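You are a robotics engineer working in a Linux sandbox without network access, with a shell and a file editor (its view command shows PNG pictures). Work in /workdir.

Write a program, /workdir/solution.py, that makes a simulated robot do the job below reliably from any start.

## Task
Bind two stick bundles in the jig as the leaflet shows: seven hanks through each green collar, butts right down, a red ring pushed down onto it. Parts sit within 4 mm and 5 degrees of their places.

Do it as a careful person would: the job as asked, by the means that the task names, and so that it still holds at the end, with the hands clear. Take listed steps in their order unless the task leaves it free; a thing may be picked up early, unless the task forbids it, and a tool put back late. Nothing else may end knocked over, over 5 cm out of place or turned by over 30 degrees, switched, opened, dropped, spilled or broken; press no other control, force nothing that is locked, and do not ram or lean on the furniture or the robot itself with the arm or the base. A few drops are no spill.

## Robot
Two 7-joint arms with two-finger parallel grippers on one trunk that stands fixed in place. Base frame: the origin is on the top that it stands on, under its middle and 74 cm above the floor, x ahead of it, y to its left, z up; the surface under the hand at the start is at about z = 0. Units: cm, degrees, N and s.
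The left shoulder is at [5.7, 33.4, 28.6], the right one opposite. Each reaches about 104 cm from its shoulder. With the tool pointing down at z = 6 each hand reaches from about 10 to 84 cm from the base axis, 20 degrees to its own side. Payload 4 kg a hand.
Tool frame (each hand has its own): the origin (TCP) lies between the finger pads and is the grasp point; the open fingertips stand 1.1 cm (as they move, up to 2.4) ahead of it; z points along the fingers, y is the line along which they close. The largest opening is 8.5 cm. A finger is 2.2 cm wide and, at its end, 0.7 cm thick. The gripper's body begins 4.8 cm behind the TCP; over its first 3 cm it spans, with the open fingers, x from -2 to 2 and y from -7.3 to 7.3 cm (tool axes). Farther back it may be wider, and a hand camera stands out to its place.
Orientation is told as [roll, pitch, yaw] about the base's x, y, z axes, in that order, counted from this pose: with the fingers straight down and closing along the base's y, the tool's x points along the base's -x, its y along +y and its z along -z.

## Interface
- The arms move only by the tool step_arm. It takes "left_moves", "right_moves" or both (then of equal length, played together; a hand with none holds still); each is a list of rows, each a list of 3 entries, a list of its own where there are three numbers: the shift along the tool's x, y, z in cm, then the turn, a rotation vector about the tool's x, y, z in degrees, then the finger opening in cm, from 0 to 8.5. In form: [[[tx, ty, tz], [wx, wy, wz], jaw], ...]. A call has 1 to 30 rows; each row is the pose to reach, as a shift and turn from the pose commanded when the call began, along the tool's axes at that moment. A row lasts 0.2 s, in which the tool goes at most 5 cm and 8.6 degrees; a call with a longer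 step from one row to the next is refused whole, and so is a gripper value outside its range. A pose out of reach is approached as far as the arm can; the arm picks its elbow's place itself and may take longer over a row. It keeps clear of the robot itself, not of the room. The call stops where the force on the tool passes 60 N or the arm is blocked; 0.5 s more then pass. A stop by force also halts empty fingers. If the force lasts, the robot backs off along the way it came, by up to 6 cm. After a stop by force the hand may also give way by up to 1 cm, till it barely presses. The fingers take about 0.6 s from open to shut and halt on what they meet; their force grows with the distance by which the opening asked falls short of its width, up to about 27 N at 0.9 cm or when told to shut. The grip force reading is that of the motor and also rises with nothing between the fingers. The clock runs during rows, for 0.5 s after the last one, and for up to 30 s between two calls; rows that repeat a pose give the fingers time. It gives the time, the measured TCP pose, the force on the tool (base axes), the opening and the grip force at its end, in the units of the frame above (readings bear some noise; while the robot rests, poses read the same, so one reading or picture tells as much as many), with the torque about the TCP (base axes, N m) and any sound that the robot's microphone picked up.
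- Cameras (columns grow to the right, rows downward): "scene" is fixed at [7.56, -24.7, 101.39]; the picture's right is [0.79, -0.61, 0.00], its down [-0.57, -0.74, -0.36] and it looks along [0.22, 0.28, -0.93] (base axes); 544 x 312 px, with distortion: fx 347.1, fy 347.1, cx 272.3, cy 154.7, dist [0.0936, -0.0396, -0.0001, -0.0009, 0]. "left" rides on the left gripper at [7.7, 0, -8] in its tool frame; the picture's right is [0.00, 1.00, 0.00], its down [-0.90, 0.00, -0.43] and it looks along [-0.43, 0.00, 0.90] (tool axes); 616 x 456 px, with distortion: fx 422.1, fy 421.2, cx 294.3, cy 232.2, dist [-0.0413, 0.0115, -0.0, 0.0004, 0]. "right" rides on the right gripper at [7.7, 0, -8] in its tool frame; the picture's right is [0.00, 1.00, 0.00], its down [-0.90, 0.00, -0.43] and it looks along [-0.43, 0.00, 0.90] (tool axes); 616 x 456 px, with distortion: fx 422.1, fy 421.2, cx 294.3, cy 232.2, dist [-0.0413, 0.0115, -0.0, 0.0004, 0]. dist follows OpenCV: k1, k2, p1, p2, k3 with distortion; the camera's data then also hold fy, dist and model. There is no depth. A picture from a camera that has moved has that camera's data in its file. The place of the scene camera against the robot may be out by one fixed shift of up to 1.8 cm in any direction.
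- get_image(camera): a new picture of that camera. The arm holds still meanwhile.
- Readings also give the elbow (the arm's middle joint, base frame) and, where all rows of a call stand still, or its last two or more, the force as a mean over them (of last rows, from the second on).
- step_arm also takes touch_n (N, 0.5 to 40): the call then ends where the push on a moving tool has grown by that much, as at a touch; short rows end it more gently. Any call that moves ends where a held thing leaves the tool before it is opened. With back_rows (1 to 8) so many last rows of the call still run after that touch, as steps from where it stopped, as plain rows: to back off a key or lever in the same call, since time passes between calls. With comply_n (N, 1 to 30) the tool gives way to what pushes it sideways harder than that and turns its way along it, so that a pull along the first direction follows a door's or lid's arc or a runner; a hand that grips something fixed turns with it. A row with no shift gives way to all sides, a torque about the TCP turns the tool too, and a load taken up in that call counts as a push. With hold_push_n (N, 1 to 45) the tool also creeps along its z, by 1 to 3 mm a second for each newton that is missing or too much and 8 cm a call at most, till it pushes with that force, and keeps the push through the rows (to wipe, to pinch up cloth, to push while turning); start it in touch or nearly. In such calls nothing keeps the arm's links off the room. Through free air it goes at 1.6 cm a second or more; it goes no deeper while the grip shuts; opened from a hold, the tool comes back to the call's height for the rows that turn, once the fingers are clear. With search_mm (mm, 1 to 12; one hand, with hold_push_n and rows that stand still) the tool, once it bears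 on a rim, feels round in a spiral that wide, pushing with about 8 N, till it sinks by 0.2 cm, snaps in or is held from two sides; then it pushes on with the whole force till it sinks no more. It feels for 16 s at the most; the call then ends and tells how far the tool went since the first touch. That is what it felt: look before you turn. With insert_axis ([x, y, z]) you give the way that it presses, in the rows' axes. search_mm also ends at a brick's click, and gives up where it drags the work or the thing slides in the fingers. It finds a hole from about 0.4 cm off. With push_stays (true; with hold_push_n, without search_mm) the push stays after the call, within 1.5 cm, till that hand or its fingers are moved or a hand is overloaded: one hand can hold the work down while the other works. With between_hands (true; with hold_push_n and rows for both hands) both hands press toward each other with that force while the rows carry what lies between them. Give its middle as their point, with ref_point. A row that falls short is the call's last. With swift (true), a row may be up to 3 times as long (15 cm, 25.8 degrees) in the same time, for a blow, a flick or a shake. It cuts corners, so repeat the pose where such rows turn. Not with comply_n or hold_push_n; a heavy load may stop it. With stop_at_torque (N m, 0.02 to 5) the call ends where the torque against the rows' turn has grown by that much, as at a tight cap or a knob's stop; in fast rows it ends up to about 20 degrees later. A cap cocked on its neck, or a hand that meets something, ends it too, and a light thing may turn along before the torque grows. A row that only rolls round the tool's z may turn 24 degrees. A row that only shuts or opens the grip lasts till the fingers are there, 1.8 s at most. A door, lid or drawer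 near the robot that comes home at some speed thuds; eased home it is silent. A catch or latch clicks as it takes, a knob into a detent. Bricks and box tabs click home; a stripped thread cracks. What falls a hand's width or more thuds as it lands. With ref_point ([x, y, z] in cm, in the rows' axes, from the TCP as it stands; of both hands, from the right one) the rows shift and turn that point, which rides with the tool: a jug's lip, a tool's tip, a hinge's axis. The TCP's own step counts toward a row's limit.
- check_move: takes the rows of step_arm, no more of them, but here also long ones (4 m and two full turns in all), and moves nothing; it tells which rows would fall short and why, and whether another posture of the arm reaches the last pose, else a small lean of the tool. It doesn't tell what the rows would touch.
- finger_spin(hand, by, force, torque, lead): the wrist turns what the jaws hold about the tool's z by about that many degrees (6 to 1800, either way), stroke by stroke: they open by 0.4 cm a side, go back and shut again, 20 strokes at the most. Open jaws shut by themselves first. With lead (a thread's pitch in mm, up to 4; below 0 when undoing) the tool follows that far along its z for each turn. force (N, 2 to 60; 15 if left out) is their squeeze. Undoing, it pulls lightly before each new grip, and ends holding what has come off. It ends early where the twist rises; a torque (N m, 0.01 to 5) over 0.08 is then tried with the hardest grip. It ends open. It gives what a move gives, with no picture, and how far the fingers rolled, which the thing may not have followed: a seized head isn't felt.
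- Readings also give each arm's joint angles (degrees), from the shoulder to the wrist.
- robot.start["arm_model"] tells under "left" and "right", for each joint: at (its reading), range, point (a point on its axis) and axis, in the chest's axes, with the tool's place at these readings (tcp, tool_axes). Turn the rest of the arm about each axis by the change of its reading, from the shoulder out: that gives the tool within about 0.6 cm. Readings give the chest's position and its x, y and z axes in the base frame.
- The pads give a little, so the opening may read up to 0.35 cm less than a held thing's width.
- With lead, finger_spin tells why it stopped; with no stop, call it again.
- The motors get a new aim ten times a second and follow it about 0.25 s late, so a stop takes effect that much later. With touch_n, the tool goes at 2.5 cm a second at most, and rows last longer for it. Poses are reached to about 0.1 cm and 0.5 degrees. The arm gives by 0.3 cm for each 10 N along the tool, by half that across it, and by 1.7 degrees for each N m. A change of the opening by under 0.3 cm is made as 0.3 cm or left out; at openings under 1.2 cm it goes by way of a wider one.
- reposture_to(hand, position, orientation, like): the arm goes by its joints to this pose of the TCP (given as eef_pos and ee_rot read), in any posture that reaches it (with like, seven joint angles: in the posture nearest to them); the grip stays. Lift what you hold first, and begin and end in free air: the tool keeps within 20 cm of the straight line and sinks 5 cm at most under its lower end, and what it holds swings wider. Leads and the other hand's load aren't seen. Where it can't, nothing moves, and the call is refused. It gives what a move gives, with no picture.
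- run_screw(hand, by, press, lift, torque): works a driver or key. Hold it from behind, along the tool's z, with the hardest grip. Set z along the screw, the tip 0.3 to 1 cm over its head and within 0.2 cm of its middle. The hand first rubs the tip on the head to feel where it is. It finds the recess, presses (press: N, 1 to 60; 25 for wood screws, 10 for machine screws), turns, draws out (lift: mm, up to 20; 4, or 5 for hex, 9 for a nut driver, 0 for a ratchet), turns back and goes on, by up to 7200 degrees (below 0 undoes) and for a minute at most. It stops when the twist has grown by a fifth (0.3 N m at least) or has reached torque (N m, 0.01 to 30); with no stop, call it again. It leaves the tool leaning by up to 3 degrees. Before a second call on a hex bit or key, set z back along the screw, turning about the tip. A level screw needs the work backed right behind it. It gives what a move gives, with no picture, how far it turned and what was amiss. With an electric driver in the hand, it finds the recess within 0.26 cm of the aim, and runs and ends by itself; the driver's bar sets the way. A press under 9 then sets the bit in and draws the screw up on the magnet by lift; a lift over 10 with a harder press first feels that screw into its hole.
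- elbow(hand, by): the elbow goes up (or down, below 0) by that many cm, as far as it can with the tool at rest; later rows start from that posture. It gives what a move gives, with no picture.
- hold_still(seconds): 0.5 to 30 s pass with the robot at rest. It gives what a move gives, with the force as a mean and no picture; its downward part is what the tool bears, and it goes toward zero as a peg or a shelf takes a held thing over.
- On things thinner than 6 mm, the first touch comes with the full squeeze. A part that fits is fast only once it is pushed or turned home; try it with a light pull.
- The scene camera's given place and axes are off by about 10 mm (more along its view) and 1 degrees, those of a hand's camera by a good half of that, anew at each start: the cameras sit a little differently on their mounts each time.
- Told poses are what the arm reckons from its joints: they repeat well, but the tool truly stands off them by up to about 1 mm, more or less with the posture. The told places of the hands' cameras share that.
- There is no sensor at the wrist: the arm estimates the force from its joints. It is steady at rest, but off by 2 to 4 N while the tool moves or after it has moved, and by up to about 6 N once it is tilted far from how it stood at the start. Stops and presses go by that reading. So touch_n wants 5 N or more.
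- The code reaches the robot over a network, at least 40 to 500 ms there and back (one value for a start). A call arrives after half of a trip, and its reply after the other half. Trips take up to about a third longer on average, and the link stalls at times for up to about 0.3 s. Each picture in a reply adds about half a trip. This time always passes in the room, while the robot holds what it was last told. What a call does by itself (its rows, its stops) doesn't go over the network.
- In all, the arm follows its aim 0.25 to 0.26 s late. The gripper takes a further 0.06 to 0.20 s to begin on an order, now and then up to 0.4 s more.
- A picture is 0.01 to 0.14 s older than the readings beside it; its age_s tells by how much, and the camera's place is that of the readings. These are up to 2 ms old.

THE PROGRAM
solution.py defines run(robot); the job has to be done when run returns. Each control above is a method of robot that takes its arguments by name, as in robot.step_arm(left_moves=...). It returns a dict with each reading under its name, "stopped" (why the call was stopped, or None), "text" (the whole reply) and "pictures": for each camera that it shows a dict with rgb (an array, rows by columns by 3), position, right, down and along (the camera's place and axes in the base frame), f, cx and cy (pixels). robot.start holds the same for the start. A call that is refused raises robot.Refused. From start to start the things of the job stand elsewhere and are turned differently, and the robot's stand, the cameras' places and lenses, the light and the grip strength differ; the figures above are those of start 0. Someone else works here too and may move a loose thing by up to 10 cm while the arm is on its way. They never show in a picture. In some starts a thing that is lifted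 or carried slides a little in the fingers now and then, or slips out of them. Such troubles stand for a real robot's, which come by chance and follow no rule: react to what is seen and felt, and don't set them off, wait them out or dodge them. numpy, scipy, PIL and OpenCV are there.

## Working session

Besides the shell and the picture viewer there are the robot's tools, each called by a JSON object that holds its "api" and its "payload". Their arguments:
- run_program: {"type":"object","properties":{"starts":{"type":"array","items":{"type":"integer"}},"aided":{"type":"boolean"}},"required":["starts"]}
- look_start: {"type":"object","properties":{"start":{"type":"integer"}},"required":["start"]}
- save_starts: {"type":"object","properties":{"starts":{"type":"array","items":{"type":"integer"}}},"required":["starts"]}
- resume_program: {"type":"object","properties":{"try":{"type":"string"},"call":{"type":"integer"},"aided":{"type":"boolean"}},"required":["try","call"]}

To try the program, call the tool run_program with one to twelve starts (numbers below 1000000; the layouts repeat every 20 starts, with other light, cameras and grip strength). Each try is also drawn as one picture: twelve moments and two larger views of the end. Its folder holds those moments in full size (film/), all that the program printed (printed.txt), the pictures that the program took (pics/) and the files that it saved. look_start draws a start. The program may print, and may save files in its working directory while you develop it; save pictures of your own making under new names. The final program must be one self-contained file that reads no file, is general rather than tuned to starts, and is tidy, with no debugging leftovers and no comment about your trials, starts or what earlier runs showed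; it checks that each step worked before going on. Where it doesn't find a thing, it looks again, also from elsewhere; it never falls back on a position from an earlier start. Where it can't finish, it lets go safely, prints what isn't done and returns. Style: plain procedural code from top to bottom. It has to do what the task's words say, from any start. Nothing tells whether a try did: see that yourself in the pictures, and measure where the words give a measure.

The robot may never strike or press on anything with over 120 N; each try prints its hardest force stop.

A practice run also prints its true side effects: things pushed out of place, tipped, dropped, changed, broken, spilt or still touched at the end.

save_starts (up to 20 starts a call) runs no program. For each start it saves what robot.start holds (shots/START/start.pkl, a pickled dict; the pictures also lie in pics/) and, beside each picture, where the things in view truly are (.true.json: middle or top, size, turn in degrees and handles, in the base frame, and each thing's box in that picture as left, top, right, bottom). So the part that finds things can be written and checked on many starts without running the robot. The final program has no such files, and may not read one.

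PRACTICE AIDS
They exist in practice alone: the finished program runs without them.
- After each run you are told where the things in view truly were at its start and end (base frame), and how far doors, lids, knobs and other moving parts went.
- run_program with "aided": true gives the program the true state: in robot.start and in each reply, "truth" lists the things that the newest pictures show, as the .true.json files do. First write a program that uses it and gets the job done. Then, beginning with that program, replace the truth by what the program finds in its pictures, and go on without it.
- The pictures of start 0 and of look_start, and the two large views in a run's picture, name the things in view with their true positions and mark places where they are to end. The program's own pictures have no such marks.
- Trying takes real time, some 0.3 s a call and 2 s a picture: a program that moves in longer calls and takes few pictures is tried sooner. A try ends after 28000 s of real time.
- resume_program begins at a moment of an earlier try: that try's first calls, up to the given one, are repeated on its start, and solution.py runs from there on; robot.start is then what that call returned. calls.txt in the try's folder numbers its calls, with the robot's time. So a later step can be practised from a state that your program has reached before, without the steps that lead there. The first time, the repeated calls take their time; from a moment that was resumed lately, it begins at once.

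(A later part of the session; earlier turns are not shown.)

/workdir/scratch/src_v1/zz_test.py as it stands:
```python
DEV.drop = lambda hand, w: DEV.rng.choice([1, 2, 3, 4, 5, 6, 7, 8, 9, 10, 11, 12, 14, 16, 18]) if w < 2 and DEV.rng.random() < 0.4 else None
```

```bash
cd /workdir; cat src/d_job.py
```

```text
# ---------------------------------------------------------------- getting to know the bench

def socket(side, z, jig=None):
    return at(bot.jig[side] if jig is None else jig, 0, SIDE[side] * SOCKET_Y, z)


def around(side, jig, bearing, radius):
    """A spot round a socket; bearing 90 is toward the middle of the jig, 180 toward the robot."""
    turn = np.radians(bearing)
    return at(jig, radius * np.cos(turn), SIDE[side] * (SOCKET_Y - radius * np.sin(turn)), 0)


def cell(side, jig, bearing):
    """The spot of a hank in its bundle; the centre one has no bearing."""
    return socket(side, 0, jig) if bearing is None else around(side, jig, bearing, CELL_PITCH - 0.08)


def hole(side, index):
    x, y = HOLES[index]
    return at(bot.rack[side], x, SIDE[side] * y, HOLE_FLOOR_Z)


def work_yaw(hand):
    """The yaw that turns the hand's camera toward the middle of the jig."""
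    return 90 * SIDE[hand] + bot.jig[hand][2]


def views(hand, stations):
    """Pictures from stations (x, y toward the hand's own side, height, yaw to that side, pitch), one by one."""
    take_turn(hand)
    if bot.jaw[hand] < 8.5:
        jaws(hand, 8.5)
    for x, y, height, yaw, pitch in stations:
        goal = view((x, y * SIDE[hand]), height, yaw * SIDE[hand], pitch)
        way = [lifted(bot.aim[hand], TRAVEL_Z), lifted(goal, TRAVEL_Z), goal]
        if reachable(hand, way):
            move(hand, *way)
            yield look(hand)


OVERVIEW = [(27, 2, 55, 90, 25), (27, 30, 55, 90, 25), (16, 14, 52, 120, 15), (14, -8, 55, 90, 25), (38, 10, 52, 90, 15)]
OUTSKIRTS = [(45, 24, 52, 90, 15), (40, 44, 52, 90, 10), (24, 48, 55, 90, 10), (18, 30, 52, 150, 10)]


def learn_jig(hand):
    """Finds the jig and calibrates the hand's camera on it."""
    bot.mount[hand] = np.zeros(6)
    jig = next((place for place in map(find_jig, views(hand, OVERVIEW + OUTSKIRTS)) if place is not None), None)
    if jig is None:
        raise Mishap('the jig was not found')
    x, y = jig[0], jig[1] * SIDE[hand]
    pics = list(views(hand, [(x, y + 2, 42, 20, 20), (x + 10, y + 2, 41, 90, 18), (x - 8, y + 2, 41, 90, 18),
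                             (x, y + 5, 41, 170, 5), (x, y + 9, 40, 90, 0), (x, y + 5, 22, 90, 0)]))
    bot.jig[hand] = calibrate(hand, pics, jig)
    if bot.jig[hand] is None:
        raise Mishap('the views of the jig do not agree')


def learn_rack(hand):
    near = at(bot.jig[hand], RACK_OFFSET[0], SIDE[hand] * RACK_OFFSET[1], 0) + [0, 0, bot.jig[hand][2]]
    x, y = near[0], near[1] * SIDE[hand]
    for pic in views(hand, [(x - 2, y - 2, 43, 90, 10), (x - 6, y, 48, 90, 20), (x + 5, y - 4, 48, 90, 15)]):
        bot.rack[hand] = find_rack(pic, near)
        if bot.rack[hand] is not None:
            return
    raise Mishap('the rack was not found')


def jig_in(pic):
    """The jig's place as this very picture has it, so that the errors of the arm's posture drop out."""
    place = refine(pic, JIG, bot.jig[pic.hand])
    return bot.jig[pic.hand] if place is None else place


def apart(a, b):
    """The level distance of two points."""
    return np.linalg.norm(a[:2] - b[:2])


def loose_bands(pics, kind):
    """The bands of a kind that are not yet fitted, as (centre, axis). One round a bundle is half hidden."""
    return [(centre, axis) for centre, axis, quality in find_bands(pics, kind)
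            if quality > (0.3 if min(apart(centre, socket(side, 0)) for side in SIDE) < 3 else 0.6)
            and all(apart(centre, socket(side, 0)) > 3 for side in SIDE if (kind, side) in bot.done)]


def survey(side, kind):
    """Looks over the bench for the loose bands; returns the one of a kind that is handiest for a side."""
    pics = []
    for hand, stations in product((side, OTHER[side]), (OVERVIEW, OUTSKIRTS)):
        pics += views(hand, stations)
        bot.bands = {name: loose_bands(pics, name) for name in HEIGHT}
        if bot.bands[kind]:
            take_turn(side)
            return max(bot.bands[kind], key=lambda band: band[0][1] * SIDE[side] + 100 * (
                min(apart(band[0], socket(side, 0)), apart(band[0], shelf(side))) < 3.5))
    raise NoWay(f'no loose {kind} was found')


# ---------------------------------------------------------------- handling bands

YAWS = np.arange(-60, 301, 15)
PITCHES = (0, -15, 15, -30, 30, -45, 45)
BAND_OPENING = 7.0


def shelf(side):
    """A spot on the rack's top from which a ring can be taken from the side."""
    return at(bot.rack[side], 0, -6.5 * SIDE[side], RACK_Z)


def band_grip(kind, spot, yaw, pitch):
    """The pose that has a band, resting at the spot, between the ends of the pads."""
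    pose = posed(spot, yaw, pitch)
    clear = 1.3 if kind == 'collar' else 0.45
    rise = clear + 0.9 * np.cos(np.radians(pitch)) + 1.1 * abs(np.sin(np.radians(pitch)))
    return shifted(pose, rise * UP - 1.2 * tool_axes(pose)[:, 2])


def way_to_band(hand, kind, spot, angles, height):
    """The best way to a band's spot at one of the (yaw, pitch), with a last stop at a height above it."""
    grips = [band_grip(kind, spot, *pair) for pair in angles]
    ways = [[*way, grip] for grip in grips
            for way in routes(hand, shifted(grip, (height - 5) * UP - 5 * tool_axes(grip)[:, 2]))]
    return best_way(options(hand, ways, spot, 2.2, BAND_OPENING))[1]


def level_pitch(axis):
    """The pitch that levels a band whose axis is given in the tool's axes."""
    return -np.degrees(np.arctan(axis[0] / axis[2]))


def pick_band(hand, kind, band, angles):
    """Takes a band. Returns its centre and its axis in the tool's axes."""
    centre, axis = band
    spot = centre - UP * (axis[2] * HEIGHT[kind] / 2 + np.hypot(*axis[:2]) * BAND_R)
    for floor in (0, RACK_Z):
        if abs(spot[2] - floor) < 0.8:
            centre, spot = centre + UP * (floor - spot[2]), spot + UP * (floor - spot[2])
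    *way, grip = way_to_band(hand, kind, spot, angles, 9)
    jaws(hand, BAND_OPENING)
    move(hand, *way)
    seen, _, quality = fit_band([look(hand)], kind, centre, axis, (1, 1, 0))
    note('pick', kind, centre, axis, seen - centre, quality)
    if quality < (0.3 if spot[2] > 5 else 0.5):
        raise Mishap(f'the {kind} is no longer where it was')
    grip = shifted(grip, seen - centre)
    bot.failed.append(grip)
    move(hand, shifted(grip, 3.5 * UP - 4 * (spot[2] > 5) * tool_axes(grip)[:, 2]))
    if not move(hand, grip, step=0.5, touch=8):
        if bot.aim[hand][2] > grip[2] + 0.6:
            raise Mishap(f'the fingers met something beside the {kind}')
        move(hand, shifted(bot.aim[hand], 0.2 * UP))
    grasp(hand, 4.3, 5.2)
    bot.failed.pop()
    bot.bands[kind] = [other for other in bot.bands[kind] if apart(other[0], centre) > 2]
    return in_tool(hand, seen), axis @ measured(hand)[1]


def held_band(hand, kind, centre):
    """Measures the band in the fingers and levels it. Returns its centre in the tool's axes, and the jig's place."""
    pic = look(hand)
    seen, axis, quality = fit_band([pic], kind, in_base(hand, centre), UP, (0.5, 0.5, 0.5), 8)
    centre, jig, pitch = in_tool(hand, seen), jig_in(pic), level_pitch(axis @ measured(hand)[1])
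    note('held', kind, centre, pitch - bot.aim[hand][4], quality)
    if quality < 0.45:
        raise Mishap(f'the {kind} could not be made out in the fingers')
    if abs(pitch - bot.aim[hand][4]) > 3:
        move(hand, [*bot.aim[hand][:4], pitch])
    return centre, jig


def let_go(hand):
    """Opens the fingers and draws them back from a band."""
    jaws(hand, BAND_OPENING)
    move(hand, shifted(bot.aim[hand], 2 * UP - 5 * tool_axes(bot.aim[hand])[:, 2]))


def set_band(hand, kind, centre, spot_on):
    """Sets the held band down on the spot that spot_on gives for the jig's place."""
    angles = product(SIDE[hand] * YAWS, [bot.aim[hand][4]])
    move(hand, *way_to_band(hand, kind, spot_on(bot.jig[hand]), angles, 11)[:-1])
    for _ in range(3):
        hover = bot.aim[hand]
        centre, jig = held_band(hand, kind, centre)
        rest = spot_on(jig) + UP * HEIGHT[kind] / 2
        move(hand, steered(hand, centre, rest + 3.0 * UP))
        move(hand, steered(hand, centre, rest + 1.4 * UP), step=0.5, touch=6)
        move(hand, steered(hand, centre, rest - 0.6 * UP), step=0.12, touch=6)
        note('set', kind, in_base(hand, centre) - rest, bot.now['stopped'] is not None)
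        if in_base(hand, centre)[2] < rest[2] + 0.4:
            let_go(hand)
            return
        move(hand, lifted(bot.aim[hand], hover[2]), hover)
    raise Mishap(f'the {kind} would not go down to its place')


def lay_flat(hand, kind, band):
    """Takes a band that is tilted or awkward to reach, and lays it flat on a free spot before the jig."""
    take_turn(hand)
    axis = band[1]
    heading = np.degrees(np.arctan2(axis[1], axis[0]))
    yaws = SIDE[hand] * YAWS if axis[2] == 1 else yaws_along(hand, heading)
    angles = [(yaw, pitch) for yaw, pitch in product(yaws, PITCHES)
              if abs(level_pitch(axis @ tool_axes(posed(UP, yaw, pitch)))) < 50]
    centre, axis = pick_band(hand, kind, band, angles)
    move(hand, shifted(bot.aim[hand], 8 * UP))
    taken = [other for bands in bot.bands.values() for other, _ in bands]
    spot = max((at(bot.jig[hand], -9.5, y, 0) for y in (0, 4, -4, 8, -8, 12, -12)),
               key=lambda spot: min([10, apart(spot, ROBOT[0]) - 6] + [apart(spot, other) for other in taken]))
    move(hand, *way_to_band(hand, kind, spot, product(SIDE[hand] * YAWS, [level_pitch(axis)]), 9)[:-1])
    move(hand, steered(hand, centre, spot + 4.5 * UP))
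    move(hand, steered(hand, centre, spot), step=0.2, touch=6)
    let_go(hand)


def yaws_along(hand, heading):
    """The yaws within the hand's range at which its fingers close across a heading."""
    return [yaw for yaw in heading + 180 * np.arange(-3, 4) if YAWS[0] <= yaw * SIDE[hand] <= YAWS[-1]]


def bring_band(side, kind, band, spot_on):
    """Brings a loose band to a spot; one that lies badly is laid flat first, by whichever hand can."""
    if band[1][2] == 1:
        with suppress(NoWay):
            centre, _ = pick_band(side, kind, band, product(SIDE[side] * YAWS, PITCHES))
    if bot.held[side]:
        return set_band(side, kind, centre, spot_on)
    try:
        lay_flat(side, kind, band)
    except NoWay:
        put_back(side)
        lay_flat(OTHER[side], kind, band)
    raise Mishap(f'the {kind} had to be laid flat first')


def put_back(hand):
    """Sets what the hand holds down where it was taken from, and lets go."""
    if bot.held[hand]:
        origin = bot.origin[hand]
        front = at(bot.jig[hand], -7.5, SIDE[hand] * 12, TRAVEL_Z)
        move(hand, lifted(bot.aim[hand], TRAVEL_Z), front, lifted(origin, TRAVEL_Z), step=3)
        move(hand, lifted(origin, origin[2] + 5))
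        move(hand, origin, step=0.3, touch=6)
        jaws(hand, width(hand) + 2)
        move(hand, shifted(bot.aim[hand], 2 * UP - 5 * tool_axes(bot.aim[hand])[:, 2]))


# ---------------------------------------------------------------- step 1: the collars

def collar_error(hand):
    """How far the collar in the hand's socket is off its middle, seen from straight above; None if there is none."""
    pose = posed((0, 0, 0), work_yaw(hand), 12)
    pose = shifted(pose, socket(hand, 33) - tool_axes(pose) @ CAMERA)
    move(hand, lifted(bot.aim[hand], TRAVEL_Z), lifted(pose, TRAVEL_Z), pose)
    pic = look(hand)
    middle = socket(hand, LEDGE_Z + HEIGHT['collar'] / 2, jig_in(pic))
    centre, _, quality = fit_band([pic], 'collar', middle, UP, (0.5, 0.5, 0))
    note('collar', centre - middle, quality)
    return centre - middle if quality > 0.45 else None


def centre_collar(hand, error):
    """Takes hold of the collar in its socket and shifts it by its error."""
    grip = band_grip('collar', socket(hand, LEDGE_Z), work_yaw(hand), 0)
    along = tool_axes(grip)[:, 0]
    jaws(hand, BAND_OPENING)
    move(hand, shifted(grip, 12 * UP), shifted(grip, 3 * UP))
    move(hand, grip, step=0.5, touch=8)
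    grasp(hand, 4.3, 5.2)
    start = measured(hand)[0]
    move(hand, shifted(grip, 0.5 * UP))
    move(hand, steered(hand, np.zeros(3), start - along * (error @ along)), step=0.1, touch=6)
    let_go(hand)


def seat_collar(side):
    band = survey(side, 'collar')
    if np.linalg.norm(band[0] - socket(side, LEDGE_Z + HEIGHT['collar'] / 2)) > 0.6 or band[1][2] < 1:
        bring_band(side, 'collar', band, lambda jig: socket(side, LEDGE_Z, jig))
    for allowed in (0.12, 0.15, 0.25):
        error = collar_error(side)
        if error is None:
            break
        if np.linalg.norm(error) < allowed:
            return
        centre_collar(side, error)
    raise Mishap('the collar does not sit in the middle of its socket')


# ---------------------------------------------------------------- steps 2 and 3: the hanks

CELLS = (None, 30, 330, 90, 270, 150, 210)
HANK_GRIP_Z, CARRY_Z, RELEASE_Z = 25.2, 33.0, BUNDLE_TOP_Z + 2.6
HANK_OPENING = 3.0


def take_hank(hand):
    """Draws the nearest hank from the hand's rack."""
    spot = hole(hand, bot.holes[hand][0]) * [1, 1, 0]
    for turn in (90, 0) if bot.shaken else (0,):
        jaws(hand, 4.2)
        move(hand, lifted(bot.aim[hand], 30), posed(spot + 30 * UP, work_yaw(hand) + turn * SIDE[hand]))
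        if not move(hand, spot + HANK_GRIP_Z * UP, step=0.6, touch=7):
            bot.shaken = True
            raise Mishap('the fingers met something beside a hank')
        if turn:
            jaws(hand, 1.4)
    bot.holes[hand].pop(0)
    bot.strays[hand].append(spot)
    grasp(hand, 0.7, 1.5)
    move(hand, spot + CARRY_Z * UP, step=2)
    move(hand, at(bot.jig[hand], -7.5, SIDE[hand] * 15, CARRY_Z), stand(hand, hand), step=3)


def stand(hand, side):
    """The pose in which a hand holds a hank before a socket."""
    return posed(around(side, bot.jig[hand], 180, 7.5) + CARRY_Z * UP, work_yaw(hand))


def held_hank(hand):
    """Measures the hank in the fingers and sets it upright. Returns its butt in the tool's axes, and the jig's place."""
    for _ in range(3):
        pic = look(hand)
        butt, down, clarity = fit_hank(pic, *measured(hand), HANK_GRIP_Z - HOLE_FLOOR_Z)
        if clarity > 3:
            butt, pitch = in_tool(hand, butt), level_pitch(down @ measured(hand)[1])
            if abs(pitch - bot.aim[hand][4]) > 1:
                move(hand, [*bot.aim[hand][:4], pitch])
            return butt, jig_in(pic)
        move(hand, shifted(bot.aim[hand], [-1.5, -1.5 * SIDE[hand], 0]))
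    raise Mishap('the hank could not be made out in the fingers')


def set_hank(hand, side, bearing):
    """Brings the held hank round the bundle, feeds it into its cell and lets it down."""
    last = 180 if bearing is None else bearing
    for nudge in ((0, 0), (0, 0), (0, 0.15), (0, -0.15), (0.15, 0), (-0.15, 0)):
        start = bot.aim[hand]
        butt, jig = held_hank(hand)
        target = cell(side, jig, bearing) + [*nudge, 0]
        spots = [around(side, jig, b, 4.8) for b in np.linspace(180, last, abs(last - 180) // 30 + 1)]
        way = [steered(hand, butt, spot + (COLLAR_TOP_Z + 2.4) * UP) for spot in spots + [target]]
        move(hand, *way, step=1.6)
        low = steered(hand, butt, target)
        low[2] = RELEASE_Z + 1.1 * abs(np.sin(np.radians(low[4])))
        entered = move(hand, low, step=0.16, touch=6)
        note('hank in', hand, bearing, butt, in_base(hand, butt) - target, entered, bot.now[hand + '_force'])
        if entered:
            jaws(hand, 2.2)
            if jaws(hand, 0) < 0.3:
                move(hand, lifted(bot.aim[hand], 31))
                return
            bot.held[hand] = width(hand)
            note('hank stayed up', width(hand))
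        move(hand, *way[::-1], start, step=1.6)
    raise Mishap('a hank would not go into its cell')


def search_hank(spot):
    """Looks for a fallen hank, first round a spot. Returns its top and the direction to its butt."""
    def look_round(place, offsets):
        hand = 'left' if place[1] > 0 else 'right'
        x, y = np.clip(place[0], 24, 42), abs(place[1])
        for pic in views(hand, [(x + dx, y + dy, 50, 90, 18) for dx, dy in offsets]):
            blank_out(pic, standing_hanks())
            yield pic

    for place in (spot, (24, 20), (24, -20), (42, 35), (42, -35)):
        pics = list(look_round(place, ((0, 0), (10, 8), (-10, 8), (-10, -12), (10, -12))))
        found = find_hank(pics, np.array(place))
        if found is None or found[2] < 0.8:
            place = place if found is None else found[0]
            pics += look_round(place, ((-8, -2), (0, 15), (15, 0), (0, -17)))
            found = find_hank(pics, np.array(place))
        if found is not None and found[2] > 0.3:
            bot.bands = {kind: loose_bands(pics, kind) for kind in HEIGHT}
            park(pics[-1].hand)
            return hank_ends(pics, *found[:2])
    raise NoWay('a fallen hank was not found')


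def approach(hand, way, opening):
    """Follows a way to a fallen hank, feeling for the last of it, and shuts the fingers on it."""
    take_turn(hand)
    jaws(hand, opening)
    bot.failed.append(way[-1])
    move(hand, *way[:-1])
    if not move(hand, way[-1], step=0.4, touch=7):
        if np.linalg.norm((bot.aim[hand] - way[-1])[:3]) > 0.6:
            raise Mishap('the fingers met something beside a fallen hank')
        move(hand, shifted(bot.aim[hand], -0.15 * tool_axes(way[-1])[:, 2]))
    grasp(hand, 0.7, 1.5)
    bot.failed.pop()


def take_by_top(side, top, down):
    """Takes a hank that stands or leans by its top end. Returns the hand."""
    choices = []
    for hand in SIDE:
        grips = [pointing(top + 0.5 * down, yaw, down) for yaw in SIDE[hand] * YAWS]
        ways = [[*way, grip] for grip in grips for way in routes(hand, shifted(grip, -5 * down))]
        choices += options(hand, ways, top - 3 * UP, 0, HANK_OPENING, 4 * (hand != side))
    hand, way = best_way(choices)
    approach(hand, way, HANK_OPENING)
    move(hand, lifted(bot.aim[hand], BUNDLE_TOP_Z + 1.5 - HANK_LENGTH * down[2]), step=2)
    return hand


def take_by_shaft(side, top, down):
    """Takes a lying hank across its shaft and hands its top end to the other hand. Returns that hand."""
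    choices = []
    for hand, length in product(SIDE, (12.5, 10, 15, 17.5, 20, 22)):
        spot, ways = top + length * down, []
        spot[2] = max(spot[2], HANK_R)
        for yaw, lean in product(yaws_along(hand, np.degrees(np.arctan2(down[1], down[0]))), (0, -15, 15)):
            pose = posed(spot, yaw, np.degrees(np.arctan(down[2] / (down @ turned(yaw))[0])) * -1 + lean)
            ahead = tool_axes(pose)[:, 2]
            grip = lifted(shifted(pose, -1.5 * ahead), 0.2 - 2.4 * ahead[2] + 1.1 * np.hypot(*ahead[:2]))
            ways += [[*way, grip] for way in routes(hand, shifted(grip, -5 * ahead))]
        choices += options(hand, ways, spot - HANK_R * UP, 0, HANK_OPENING, abs(length - 12) / 8 + 4 * (hand == side))
    hand, way = best_way(choices)
    approach(hand, way, HANK_OPENING)
    top, down = in_tool(hand, top) * [1, 0, 1], down @ measured(hand)[1] * [1, 0, 1]
    move(hand, shifted(bot.aim[hand], 6 * UP), step=1.5)
    return hand_over(hand, top, down)


def hand_over(giver, top, down):
    """Holds a hank (top and direction in the giver's axes) aslant, so that the other hand can take its top end."""
    taker, slant = OTHER[giver], np.degrees(np.arctan2(down[0], down[2]))
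    meeting, along = np.array([28, 0, 47.0]), np.array([0, SIDE[giver], -1]) / np.sqrt(2)
    pose = posed(meeting, 90 * SIDE[giver], -45 - slant) if slant < 0 else posed(meeting, 270 * SIDE[giver], 45 - slant)
    pose = shifted(pose, -tool_axes(pose) @ top)
    lowest = min(in_base(giver, end)[2] for end in (top, top + HANK_LENGTH * down)) - bot.aim[giver][2]
    high = lifted(bot.aim[giver], BUNDLE_TOP_Z + 4 - lowest)
    level = posed([meeting[0], 8 * SIDE[giver], high[2]], high[3], np.copysign(90, slant) - slant)
    move(giver, high, level, [*level[:3], pose[3]], [*level[:2], 40, *pose[3:]], pose, step=3)
    grip = pointing(in_base(giver, top) + 0.3 * along, 180 * SIDE[taker], along)
    jaws(taker, 6.5)
    move(taker, shifted(grip, -14 * along), shifted(grip, -5 * along))
    try:
        if not move(taker, grip, step=0.5, touch=7):
            raise Mishap('the fingers met the hank as it was handed over')
        grasp(taker, 0.7, 1.5)
    except Mishap:
        move(taker, shifted(grip, -14 * along))
        park(taker)
        raise
    jaws(giver, 4)
    move(giver, shifted(pose, -9 * tool_axes(pose)[:, 2]))
    take_turn(taker)
    return taker


def fetch_hank(side):
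    """Finds and takes a hank that has fallen, and brings it before a socket. Returns the hand that holds it."""
    top, down = search_hank(bot.strays[side][-1])
    note('EVENT found', top, down)
    bot.strays[side][-1] = top + down * HANK_LENGTH / 2
    if down[2] < -0.64:
        with suppress(NoWay):
            hand = take_by_top(side, top, down)
    if not any(bot.held.values()):
        hand = take_by_shaft(side, top, down)
    empty = min(set(range(len(HOLES))) - set(bot.holes[hand]), default=0)
    bot.origin[hand] = posed(hole(hand, empty) * [1, 1, 0] + HANK_GRIP_Z * UP, work_yaw(hand))
    before = stand(hand, hand)
    move(hand, [*before[:2], bot.aim[hand][2]], lifted(before, bot.aim[hand][2]), before, step=3)
    move(hand, stand(hand, side), step=3)
    return hand


def add_hank(side):
    """Adds a hank to a bundle: a fallen one if it can be had, else the next from the rack."""
    hand = side
    if bot.strays[side]:
        bot.shaken = True
        try:
            hand = fetch_hank(side)
        except NoWay:
            if not bot.holes[side]:
                raise
    if not bot.held[hand]:
        take_turn(side)
        take_hank(side)
    free = [bearing for bearing in CELLS if bearing not in bot.cells[side]]
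    bearing = free[0] if hand == side or free[0] is None else free[-1]
    set_hank(hand, side, bearing)
    bot.strays[side].pop()
    bot.cells[side].append(bearing)


# ---------------------------------------------------------------- step 4: the rings

SIDE_PITCH = 62


def ring_pose(hand, centre, pitch, target):
    """The pose at a pitch that has the held ring's centre at the target."""
    pose = posed(target, bot.aim[hand][3], pitch)
    return shifted(pose, bot.aim[hand][:3] - measured(hand)[0] - tool_axes(pose) @ centre)


def thread_ring(hand, centre):
    """Hooks the tilted ring behind the far tips, draws them in and lowers it over the near ones.

    Returns its centre in the tool's axes, and the jig's place.
    """
    far, aside = -turned(bot.aim[hand][3]).T[:2]
    for swing, nudge in ((0.4, 0), (0.4, 0), (0.6, 0.2), (0.6, -0.2), (0.7, 0)):
        centre, jig = held_band(hand, 'ring', centre)
        level, tips = bot.aim[hand][4], socket(hand, BUNDLE_TOP_Z + HEIGHT['ring'] / 2, jig) + nudge * aside
        way = [ring_pose(hand, centre, level - tilt, tips + out * swing * far + up * UP) for out, up, tilt in
               ((1, 1.2, 15), (1, 0, 15), (-1, -0.1, 15), (-1, -0.9, 15), (0, -1.8, 0), (0, -3, 0))]
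        move(hand, way[0])
        free = move(hand, *way[1:], step=0.15, touch=6)
        note('thread', swing, nudge, free, in_base(hand, centre) - tips, bot.now[hand + '_force'])
        if free:
            return centre, jig
        move(hand, lifted(bot.aim[hand], way[0][2]), ring_pose(hand, centre, level, tips + 2.5 * UP))
    raise Mishap('the ring would not go over the bundle')


def ring_sits(hand):
    pic = look(hand)
    seat = socket(hand, COLLAR_TOP_Z + HEIGHT['ring'] / 2, jig_in(pic))
    centre, axis, quality = fit_band([pic], 'ring', seat, UP, (0.1, 0.1, 1), 2)
    note('ring', centre - seat, axis, quality)
    return quality > 0.3 and np.linalg.norm(centre - seat) < 0.5


def fit_ring(side):
    """Takes a ring from the side, by way of the rack's top, and pushes it down the bundle onto the collar."""
    half = HEIGHT['ring'] / 2
    band = survey(side, 'ring')
    on_bundle = apart(band[0], socket(side, 0)) < 3.5 and band[0][2] > COLLAR_TOP_Z
    if not on_bundle and (apart(band[0], shelf(side)) > 2 or band[1][2] < 1):
        bring_band(side, 'ring', band, lambda jig: shelf(side))
        band = (shelf(side) + half * UP, UP)
    angles = [(work_yaw(side) - SIDE[side] * turn, SIDE_PITCH) for turn in (0, 10, 20, 30)]
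    centre, _ = pick_band(side, 'ring', band, angles)
    bot.origin[side], jig = band_grip('ring', shelf(side), *angles[0]), bot.jig[side]
    if not on_bundle or apart(band[0], socket(side, 0)) > 0.5 or band[0][2] > BUNDLE_TOP_Z - 2:
        ways = [routes(side, band_grip('ring', socket(side, BUNDLE_TOP_Z + 1.5), *pair))[1]
                + [band_grip('ring', socket(side, COLLAR_TOP_Z), *pair)] for pair in angles]
        move(side, *best_way(options(side, ways, socket(side, COLLAR_TOP_Z), 2.2, BAND_OPENING))[1][:-1])
        centre, jig = thread_ring(side, centre)
    if move(side, steered(side, centre, socket(side, COLLAR_TOP_Z + half + 1, jig)), step=0.7, touch=12):
        move(side, steered(side, centre, socket(side, COLLAR_TOP_Z + half - 0.8, jig)), step=0.1, touch=10)
    note('ring down', in_base(side, centre) - socket(side, half, jig), bot.now['stopped'] is not None)
    jaws(side, BAND_OPENING)
    move(side, shifted(bot.aim[side], UP * 0.5 - 9 * tool_axes(bot.aim[side])[:, 2]))
    if not ring_sits(side):
        raise Mishap('the ring does not rest on the collar')


# ---------------------------------------------------------------- the job

def clear_hands():
    """After a mishap: sets down what the hands hold and takes them aside."""
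    for hand in sorted(SIDE, key=lambda hand: bot.held[hand]):
        for action in (put_back, park):
            with suppress(Mishap):
                action(hand)


def attempt(step, side, tries=8):
    for count in range(tries):
        try:
            take_turn(side)
            return step(side)
        except Mishap as mishap:
            note('MISHAP', step.__name__, side, mishap)
            if isinstance(mishap, Slip) and step is add_hank:
                bot.strays[side][-1] = bot.aim[bot.working][:3]
            clear_hands()
            if count == tries - 1:
                raise


def run(robot):
    bot.robot, bot.now, bot.working, bot.done = robot, robot.start, None, set()
    bot.aim, bot.sent, bot.jaw, bot.origin, bot.mount, bot.jig, bot.rack = {}, {}, {}, {}, {}, {}, {}
    bot.held, bot.failed, bot.shaken = dict.fromkeys(SIDE, 0), [], False
    bot.holes = {side: list(range(len(HOLES))) for side in SIDE}
    bot.cells, bot.strays = {side: [] for side in SIDE}, {side: [] for side in SIDE}
    bot.bands = {kind: [] for kind in HEIGHT}
    for hand in SIDE:
        roll, pitch, yaw = bot.now[hand + '_ee_rot']
        bot.sent[hand], bot.jaw[hand] = measured(hand), 8.5
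        bot.aim[hand] = posed(bot.sent[hand][0], yaw, pitch, roll)
    try:
        for hand in SIDE:
            park(hand)
        for hand in SIDE:
            attempt(learn_jig, hand)
            attempt(learn_rack, hand)
        for side in ('right', 'left'):
            attempt(seat_collar, side)
            bot.done.add(('collar', side))
        for side in ('left', 'right'):
            attempt(add_hank, side)
        for side in ('right', 'left'):
            for _ in range(6):
                attempt(add_hank, side)
        for side in ('left', 'right'):
            attempt(fit_ring, side)
            bot.done.add(('ring', side))
        park(bot.working)
        print('done')
    except Mishap as mishap:
        print('Not done:', mishap)
```

```bash
cd /workdir; cat src/z_dev.py src/zz_test.py; cat scratch/ev.sh scratch/resume.py; for s in 116 117 118; do echo == $s; grep -n -B14 -m1 'MISHAP.*could not reach' runs/018_start$s/log.txt | cut -c1-260; done
```

```text
import builtins, traceback, pickle, base64, os
np.set_printoptions(precision=2, suppress=True, linewidth=200)
LOG, STATES, SHOTS = [], {}, []
DEV = SimpleNamespace(countdown=None, resume=None, body=None, drop=lambda hand, w: None, rng=None, first=0)
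def note(*a):
    LOG.append(f"{bot.now['clock']:6.1f} " + ' '.join(str(np.round(x, 2) if isinstance(x, (float, np.floating)) else x) for x in a))
def snapshot(label=''):
    STATES[bot.robot.n] = pickle.dumps({k: v for k, v in vars(bot).items() if k not in ('robot', 'now')})
    LOG.append(f"       # state {bot.robot.n} {label}")
class Spy:
    def __init__(self, robot): self.robot = robot; self.n = DEV.first
    def __getattr__(self, name):
        f = getattr(self.robot, name)
        if not callable(f) or name == 'Refused': return f
        def call(**k):
            h = k.get('hand') or ('left' if 'left_moves' in k else 'right')
            rows, dropped = k.get(h + '_moves'), False
            if name == 'step_arm' and DEV.countdown is not None and DEV.countdown[0] == h:
                if not bot.held[h]: DEV.countdown = None
                elif DEV.countdown[1] < len(rows):
                    i = DEV.countdown[1]; DEV.countdown = None; dropped = True
                    k[h + '_moves'] = rows[:i] + [[r[0], r[1], bot.held[h] + 1.0] for r in rows[i:i + 2]]
                else: DEV.countdown = (h, DEV.countdown[1] - len(rows))
            r = f(**k); self.n += 1
            if dropped:
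                r = dict(f(**{h + '_moves': [[[0, 0, 0], [0, 0, 0], 0]]})); self.n += 1
                r['stopped'] = 'test drop'; note('EVENT test drop', h, r[h + '_eef_pos'])
            if name == 'get_image':
                LOG.append(f"       #{self.n} pic {k['camera']}")
                SHOTS.append(dict(n=self.n, camera=k['camera'], position=r['pictures'][k['camera']]['position'], truth=r.get('truth'), state=pickle.dumps({k: v for k, v in vars(bot).items() if k not in ('robot', 'now')}), now={k: v for k, v in bot.now.items() if k not in ('pictures', 'truth', 'text', 'arm_model')}))
            elif name == 'check_move': pass
            else:
                heard = [l for l in r['text'].split('\n') if l.startswith('heard')]
                LOG.append(f"       #{self.n} {name[:4]} {h} t{r['clock']} {r[h + '_eef_pos']} {r[h + '_ee_rot']} F{r[h + '_force']} w{r[h + '_gripper_width']} q{np.round(r[h + '_joint angles']).astype(int)} e{np.round(r[h + '_elbow']).astype(int)} {(r['stopped'] or '')[:110]} {heard or ''}")
            return r
        return call
real_grasp = grasp
def grasp(hand, *a, **k):
    real_grasp(hand, *a, **k)
    rows = DEV.drop(hand, bot.held[hand])
    DEV.countdown = None if rows is None else (hand, int(rows))
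real_attempt = attempt
def attempt(step, *a, **k):
    snapshot(f'{step.__name__} {a}')
    return real_attempt(step, *a, **k)
real_run = run
def run(robot):
    DEV.rng = np.random.default_rng(int(abs(sum(robot.start['left_eef_pos']) + robot.start['pictures']['scene']['rgb'].sum() if 'scene' in robot.start.get('pictures', {}) else 1)))
    try:
        if DEV.resume:
            vars(bot).update(pickle.loads(base64.b64decode(DEV.resume)))
            bot.robot, bot.now = Spy(robot), robot.start
            DEV.body()
        else:
            real_run(Spy(robot))
    except Exception:
        LOG.append(traceback.format_exc()); print(traceback.format_exc()[-400:])
    finally:
        open('log.txt', 'w').write('\n'.join(LOG) + '\n')
        pickle.dump(STATES, open('states.pkl', 'wb')); pickle.dump(SHOTS, open('shots.pkl', 'wb'))
def test_drop(hand, w):
    fresh = traceback.extract_stack()[-3].name == 'take_hank'
    return DEV.rng.choice([1, 2, 3, 4, 5, 6, 7, 8, 9, 10, 11, 12, 14, 16]) if fresh and DEV.rng.random() < 0.35 else None
DEV.drop = test_drop
#!/bin/sh
for d in /workdir/runs/$1*; do echo "== $(basename $d) $(tail -1 $d/printed.txt)"; grep -v '^ *#' $d/log.txt | python3 -c "
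import sys,re
for l in sys.stdin:
    w=l.split()
    if len(w)<2: continue
    n=[float(x) for x in re.findall(r'-?\d+\.?\d*',l)]
    show=False
    if any(k in l for k in ('MISHAP','Error','Refused','EVENT','ASTRAY')): show='slipped' not in l or not test
    elif 'CHECK' in l: l=l[:20]+l[l.find('(row'):]; show=False
    elif w[1]=='hank' and w[2]=='in': show='False' in l
    elif w[1]=='hank' and w[2]=='stayed': show=True
    elif w[1]=='hank': show=abs(n[1])>.9 or abs(n[2])>.6 or abs(n[4])>.5 or min(n[-2:])<6
    elif w[1]=='collar': show=max(abs(n[1]),abs(n[2]))>.12
    elif w[1]=='thread': show='False' in l
    elif w[1]=='ring' and w[2]!='down': show=abs(n[3])>.3 or n[-1]<.4
    elif w[1]=='held': show=abs(n[4])>4 or n[5]<.6
    elif w[1]=='pick': show=n[-1]<.65 or n[6]<1
    test='test drop' in l
    if show: print(l.rstrip().replace('EVENT ','')[:150])
"; done
"""usage: resume.py RUN N  (N: state number) -> prints code for src/zz_test.py"""
import pickle,sys,base64
run,n=sys.argv[1],int(sys.argv[2])
st=pickle.load(open(f'/workdir/runs/{run}/states.pkl','rb'))
print(f"DEV.resume, DEV.first = {base64.b64encode(st[n])!r}, {n}")
== 116
164- 218.6 ends 0.1 2.19 1.39
165- 218.6 EVENT found [1.24 6.95 0.1 ] [1.   0.07 0.04]
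166- 218.6 way right 191 4 7.64 [  13.65    7.82    2.64 -176.02    2.15    0.  ] 2.15
167-       #151 step left t219.9 [38.0, 41.98, 43.99] [-0.1, -0.2, 90.0] F[-0.9, -0.8, -1.0] w8.51 q[-20   3  -5  79   0  98 105] e[ 8 34 71]  
168-       #152 repo left t220.7 [38.0, 41.98, 43.99] [-0.1, -0.2, 90.0] F[-0.8, -0.8, -0.8] w8.51 q[-20   3  -5  79   0  98 105] e[ 8 34 71]  
169-       #153 step right t221.8 [38.05, -41.98, 43.98] [-0.1, 0.0, -90.1] F[-0.2, 0.3, -0.9] w3.08 q[-24   3  -9  79   0  98 105] e[  8 -34  71]  
170-       #154 step right t227.1 [13.47, 7.78, 7.62] [0.0, 2.2, -176.0] F[0.1, 0.2, -1.0] w3.08 q[ 69  34 -17 111  20  37 -95] e[ 15 -11  63]  
171-       #155 step right t230.2 [13.63, 7.75, 2.67] [0.0, 2.2, -176.0] F[0.5, 0.2, 0.1] w3.08 q[ 71  40 -14 113  22  30 -97] e[15 -8 61]  
172-       #156 step right t231.4 [13.62, 7.76, 2.68] [0.0, 2.2, -176.0] F[0.6, 0.5, 0.3] w1.16 q[ 71  40 -14 113  22  30 -97] e[15 -8 61]  
173-       #157 step right t233.0 [13.59, 7.84, 8.67] [0.0, 2.2, -176.0] F[0.8, 0.2, -2.4] w1.16 q[ 69  33 -17 110  18  39 -94] e[ 15 -12  64]  
174-       #158 step right t239.6 [27.99, -7.99, 33.96] [0.0, -7.6, 89.8] F[-0.1, -0.5, -0.6] w1.16 q[  38   -1   -5  102   -6   74 -132] e[  6 -34  71]  
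175-       #159 step right t241.3 [27.97, -10.32, 39.68] [0.0, -45.2, 90.1] F[0.9, -0.4, 0.0] w1.16 q[ 28 -13  20 117 -42  73 -85] e[ -2 -38  70]  
176-       #160 step left t242.3 [38.0, 42.0, 43.98] [-0.1, -0.2, 90.0] F[-0.8, -0.6, -0.8] w6.52 q[-20   3  -5  79   0  98 106] e[ 8 34 71]  
177-       #161 step left t244.3 [34.59, 31.02, 48.31] [14.9, 0.1, 120.5] F[-0.1, 1.4, 0.2] w6.52 q[-18   8 -18  68  -6 117  58] e[11 35 70]  
178: 244.3 MISHAP add_hank left the arm could not reach its pose
== 117
257-       #226 step left t379.0 [36.91, -9.93, 39.98] [0.0, 17.8, 90.0] F[-0.3, -1.3, 0.8] w8.51 q[ 15  29 -60  67  18  80  22] e[26 29 66]  
258-       #227 repo left t384.0 [37.94, 41.97, 44.06] [0.0, -0.2, 89.8] F[0.2, -2.1, 0.2] w8.51 q[-20   3  -4  79   0  98 106] e[ 8 34 71]  
259- 384.0 ends 0.1 2.54 1.49
260- 384.0 EVENT found [25.6  31.73  2.16] [ 0.06 -1.   -0.04]
261- 384.0 way left 148 4 7.78 [27.03  9.73  2.79 93.72 -2.28  0.  ] 2.57
262-       #229 step left t385.8 [37.98, 41.95, 44.03] [0.1, -0.3, 89.8] F[0.2, -2.1, 0.2] w3.04 q[-20   3  -5  79   0  98 106] e[ 8 34 71]  
263-       #230 step left t390.0 [26.98, 9.49, 7.77] [0.1, -2.1, 93.7] F[-0.3, -0.4, -0.1] w3.04 q[ 29  28 -27 126  26  32  11] e[24 24 66]  
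264-       #231 step left t393.2 [26.98, 9.71, 2.8] [0.1, -2.2, 93.7] F[-0.1, -1.4, 0.4] w3.04 q[ 35  35 -19 129  33  22   4] e[26 20 63]  
265-       #232 step left t394.4 [26.98, 9.7, 2.79] [0.1, -2.2, 93.7] F[-0.2, -1.3, 0.4] w1.16 q[ 35  35 -19 129  33  22   4] e[26 20 63]  
266-       #233 step left t396.1 [27.02, 9.73, 8.81] [0.1, -2.1, 93.7] F[1.8, -0.6, 0.6] w1.16 q[ 27  27 -28 126  24  34  12] e[23 25 66]  
267-       #234 step left t402.7 [27.96, 7.99, 31.77] [0.2, 0.2, -105.3] F[1.0, 0.2, -0.5] w1.16 q[  26    5  -24  100    2   76 -126] e[ 9 32 70]  
268-       #235 step left t405.7 [27.99, 16.65, 32.48] [0.1, -45.1, -89.8] F[-1.1, -1.7, 1.7] w1.16 q[  5  -7  17 127 -44  76 -60] e[ 1 34 70]  
269-       #236 step right t407.2 [37.99, -41.98, 43.97] [0.1, -0.2, -90.0] F[0.0, 0.1, -0.6] w6.47 q[ -9   3   7  80   0  98 106] e[  8 -34  71]  
270-       #237 step right t409.1 [34.55, -31.06, 48.31] [-15.1, -0.1, -120.4] F[1.2, -1.1, -0.4] w6.47 q[-14   8 -12  68  -6 118  58] e[ 11 -35  70]  
271: 409.1 MISHAP add_hank right the arm could not reach its pose
== 118
238- 358.6 ends -0.0 2.75 1.81
239- 358.6 EVENT found [5.84 2.83 0.54] [ 0.91 -0.42  0.02]
240- 358.6 way left 177 4 7.62 [ 17.17  -2.35   2.62 155.45   1.22   0.  ] 1.91
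241-       #212 step right t360.0 [38.01, -41.94, 44.06] [0.2, 0.0, -89.8] F[-1.0, -1.7, 0.0] w8.52 q[-20   3  -5  79   0  98 106] e[  8 -34  71]  
242-       #213 repo right t360.9 [38.01, -41.94, 44.06] [0.2, 0.0, -89.8] F[-1.1, -1.8, 0.1] w8.52 q[-20   3  -5  79   0  98 106] e[  8 -34  71]  
243-       #214 step left t361.9 [37.99, 41.99, 44.01] [0.2, 0.1, 89.9] F[0.8, -0.6, 0.5] w3.0 q[-17   3  -1  79   0  98 106] e[ 8 34 71]  
244-       #215 step left t366.4 [17.02, -2.31, 7.61] [-0.1, 1.2, 155.4] F[1.1, 1.0, 0.6] w3.0 q[ 62  30 -15 120  16  32 -64] e[16 15 65]  
245-       #216 step left t369.6 [17.14, -2.38, 2.58] [0.0, 1.2, 155.4] F[0.6, 2.9, 1.6] w3.0 q[ 65  37 -11 121  19  23 -67] e[17 10 62]  
246-       #217 step left t370.7 [17.14, -2.37, 2.58] [-0.1, 1.2, 155.4] F[0.6, 2.9, 1.5] w1.16 q[ 65  37 -10 121  19  23 -67] e[17 10 62]  
247-       #218 step left t372.3 [17.18, -2.34, 8.66] [0.0, 1.2, 155.4] F[1.2, 2.0, -1.5] w1.16 q[ 62  29 -15 119  15  34 -63] e[16 16 66]  
248-       #219 step left t378.9 [28.05, 8.02, 34.84] [0.0, -15.3, -90.1] F[-0.4, 0.1, -1.4] w1.16 q[  36   -4   -1  105  -13   70 -124] e[ 4 35 70]  
249-       #220 step left t380.6 [27.96, 10.07, 39.53] [0.3, -45.2, -90.2] F[1.0, -0.6, -1.2] w1.16 q[ 29 -13  21 118 -42  72 -86] e[-2 38 70]  
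250-       #221 step right t381.8 [38.01, -41.94, 44.06] [0.2, 0.0, -89.8] F[-1.0, -1.5, -0.1] w6.52 q[-20   3  -5  79   0  98 106] e[  8 -34  71]  
251-       #222 step right t383.7 [34.54, -31.14, 48.38] [-14.8, 0.0, -120.2] F[-0.8, -4.7, -0.9] w6.52 q[-10   7  -8  68  -7 118  59] e[ 11 -34  70]  
252: 383.7 MISHAP add_hank right the arm could not reach its pose
```

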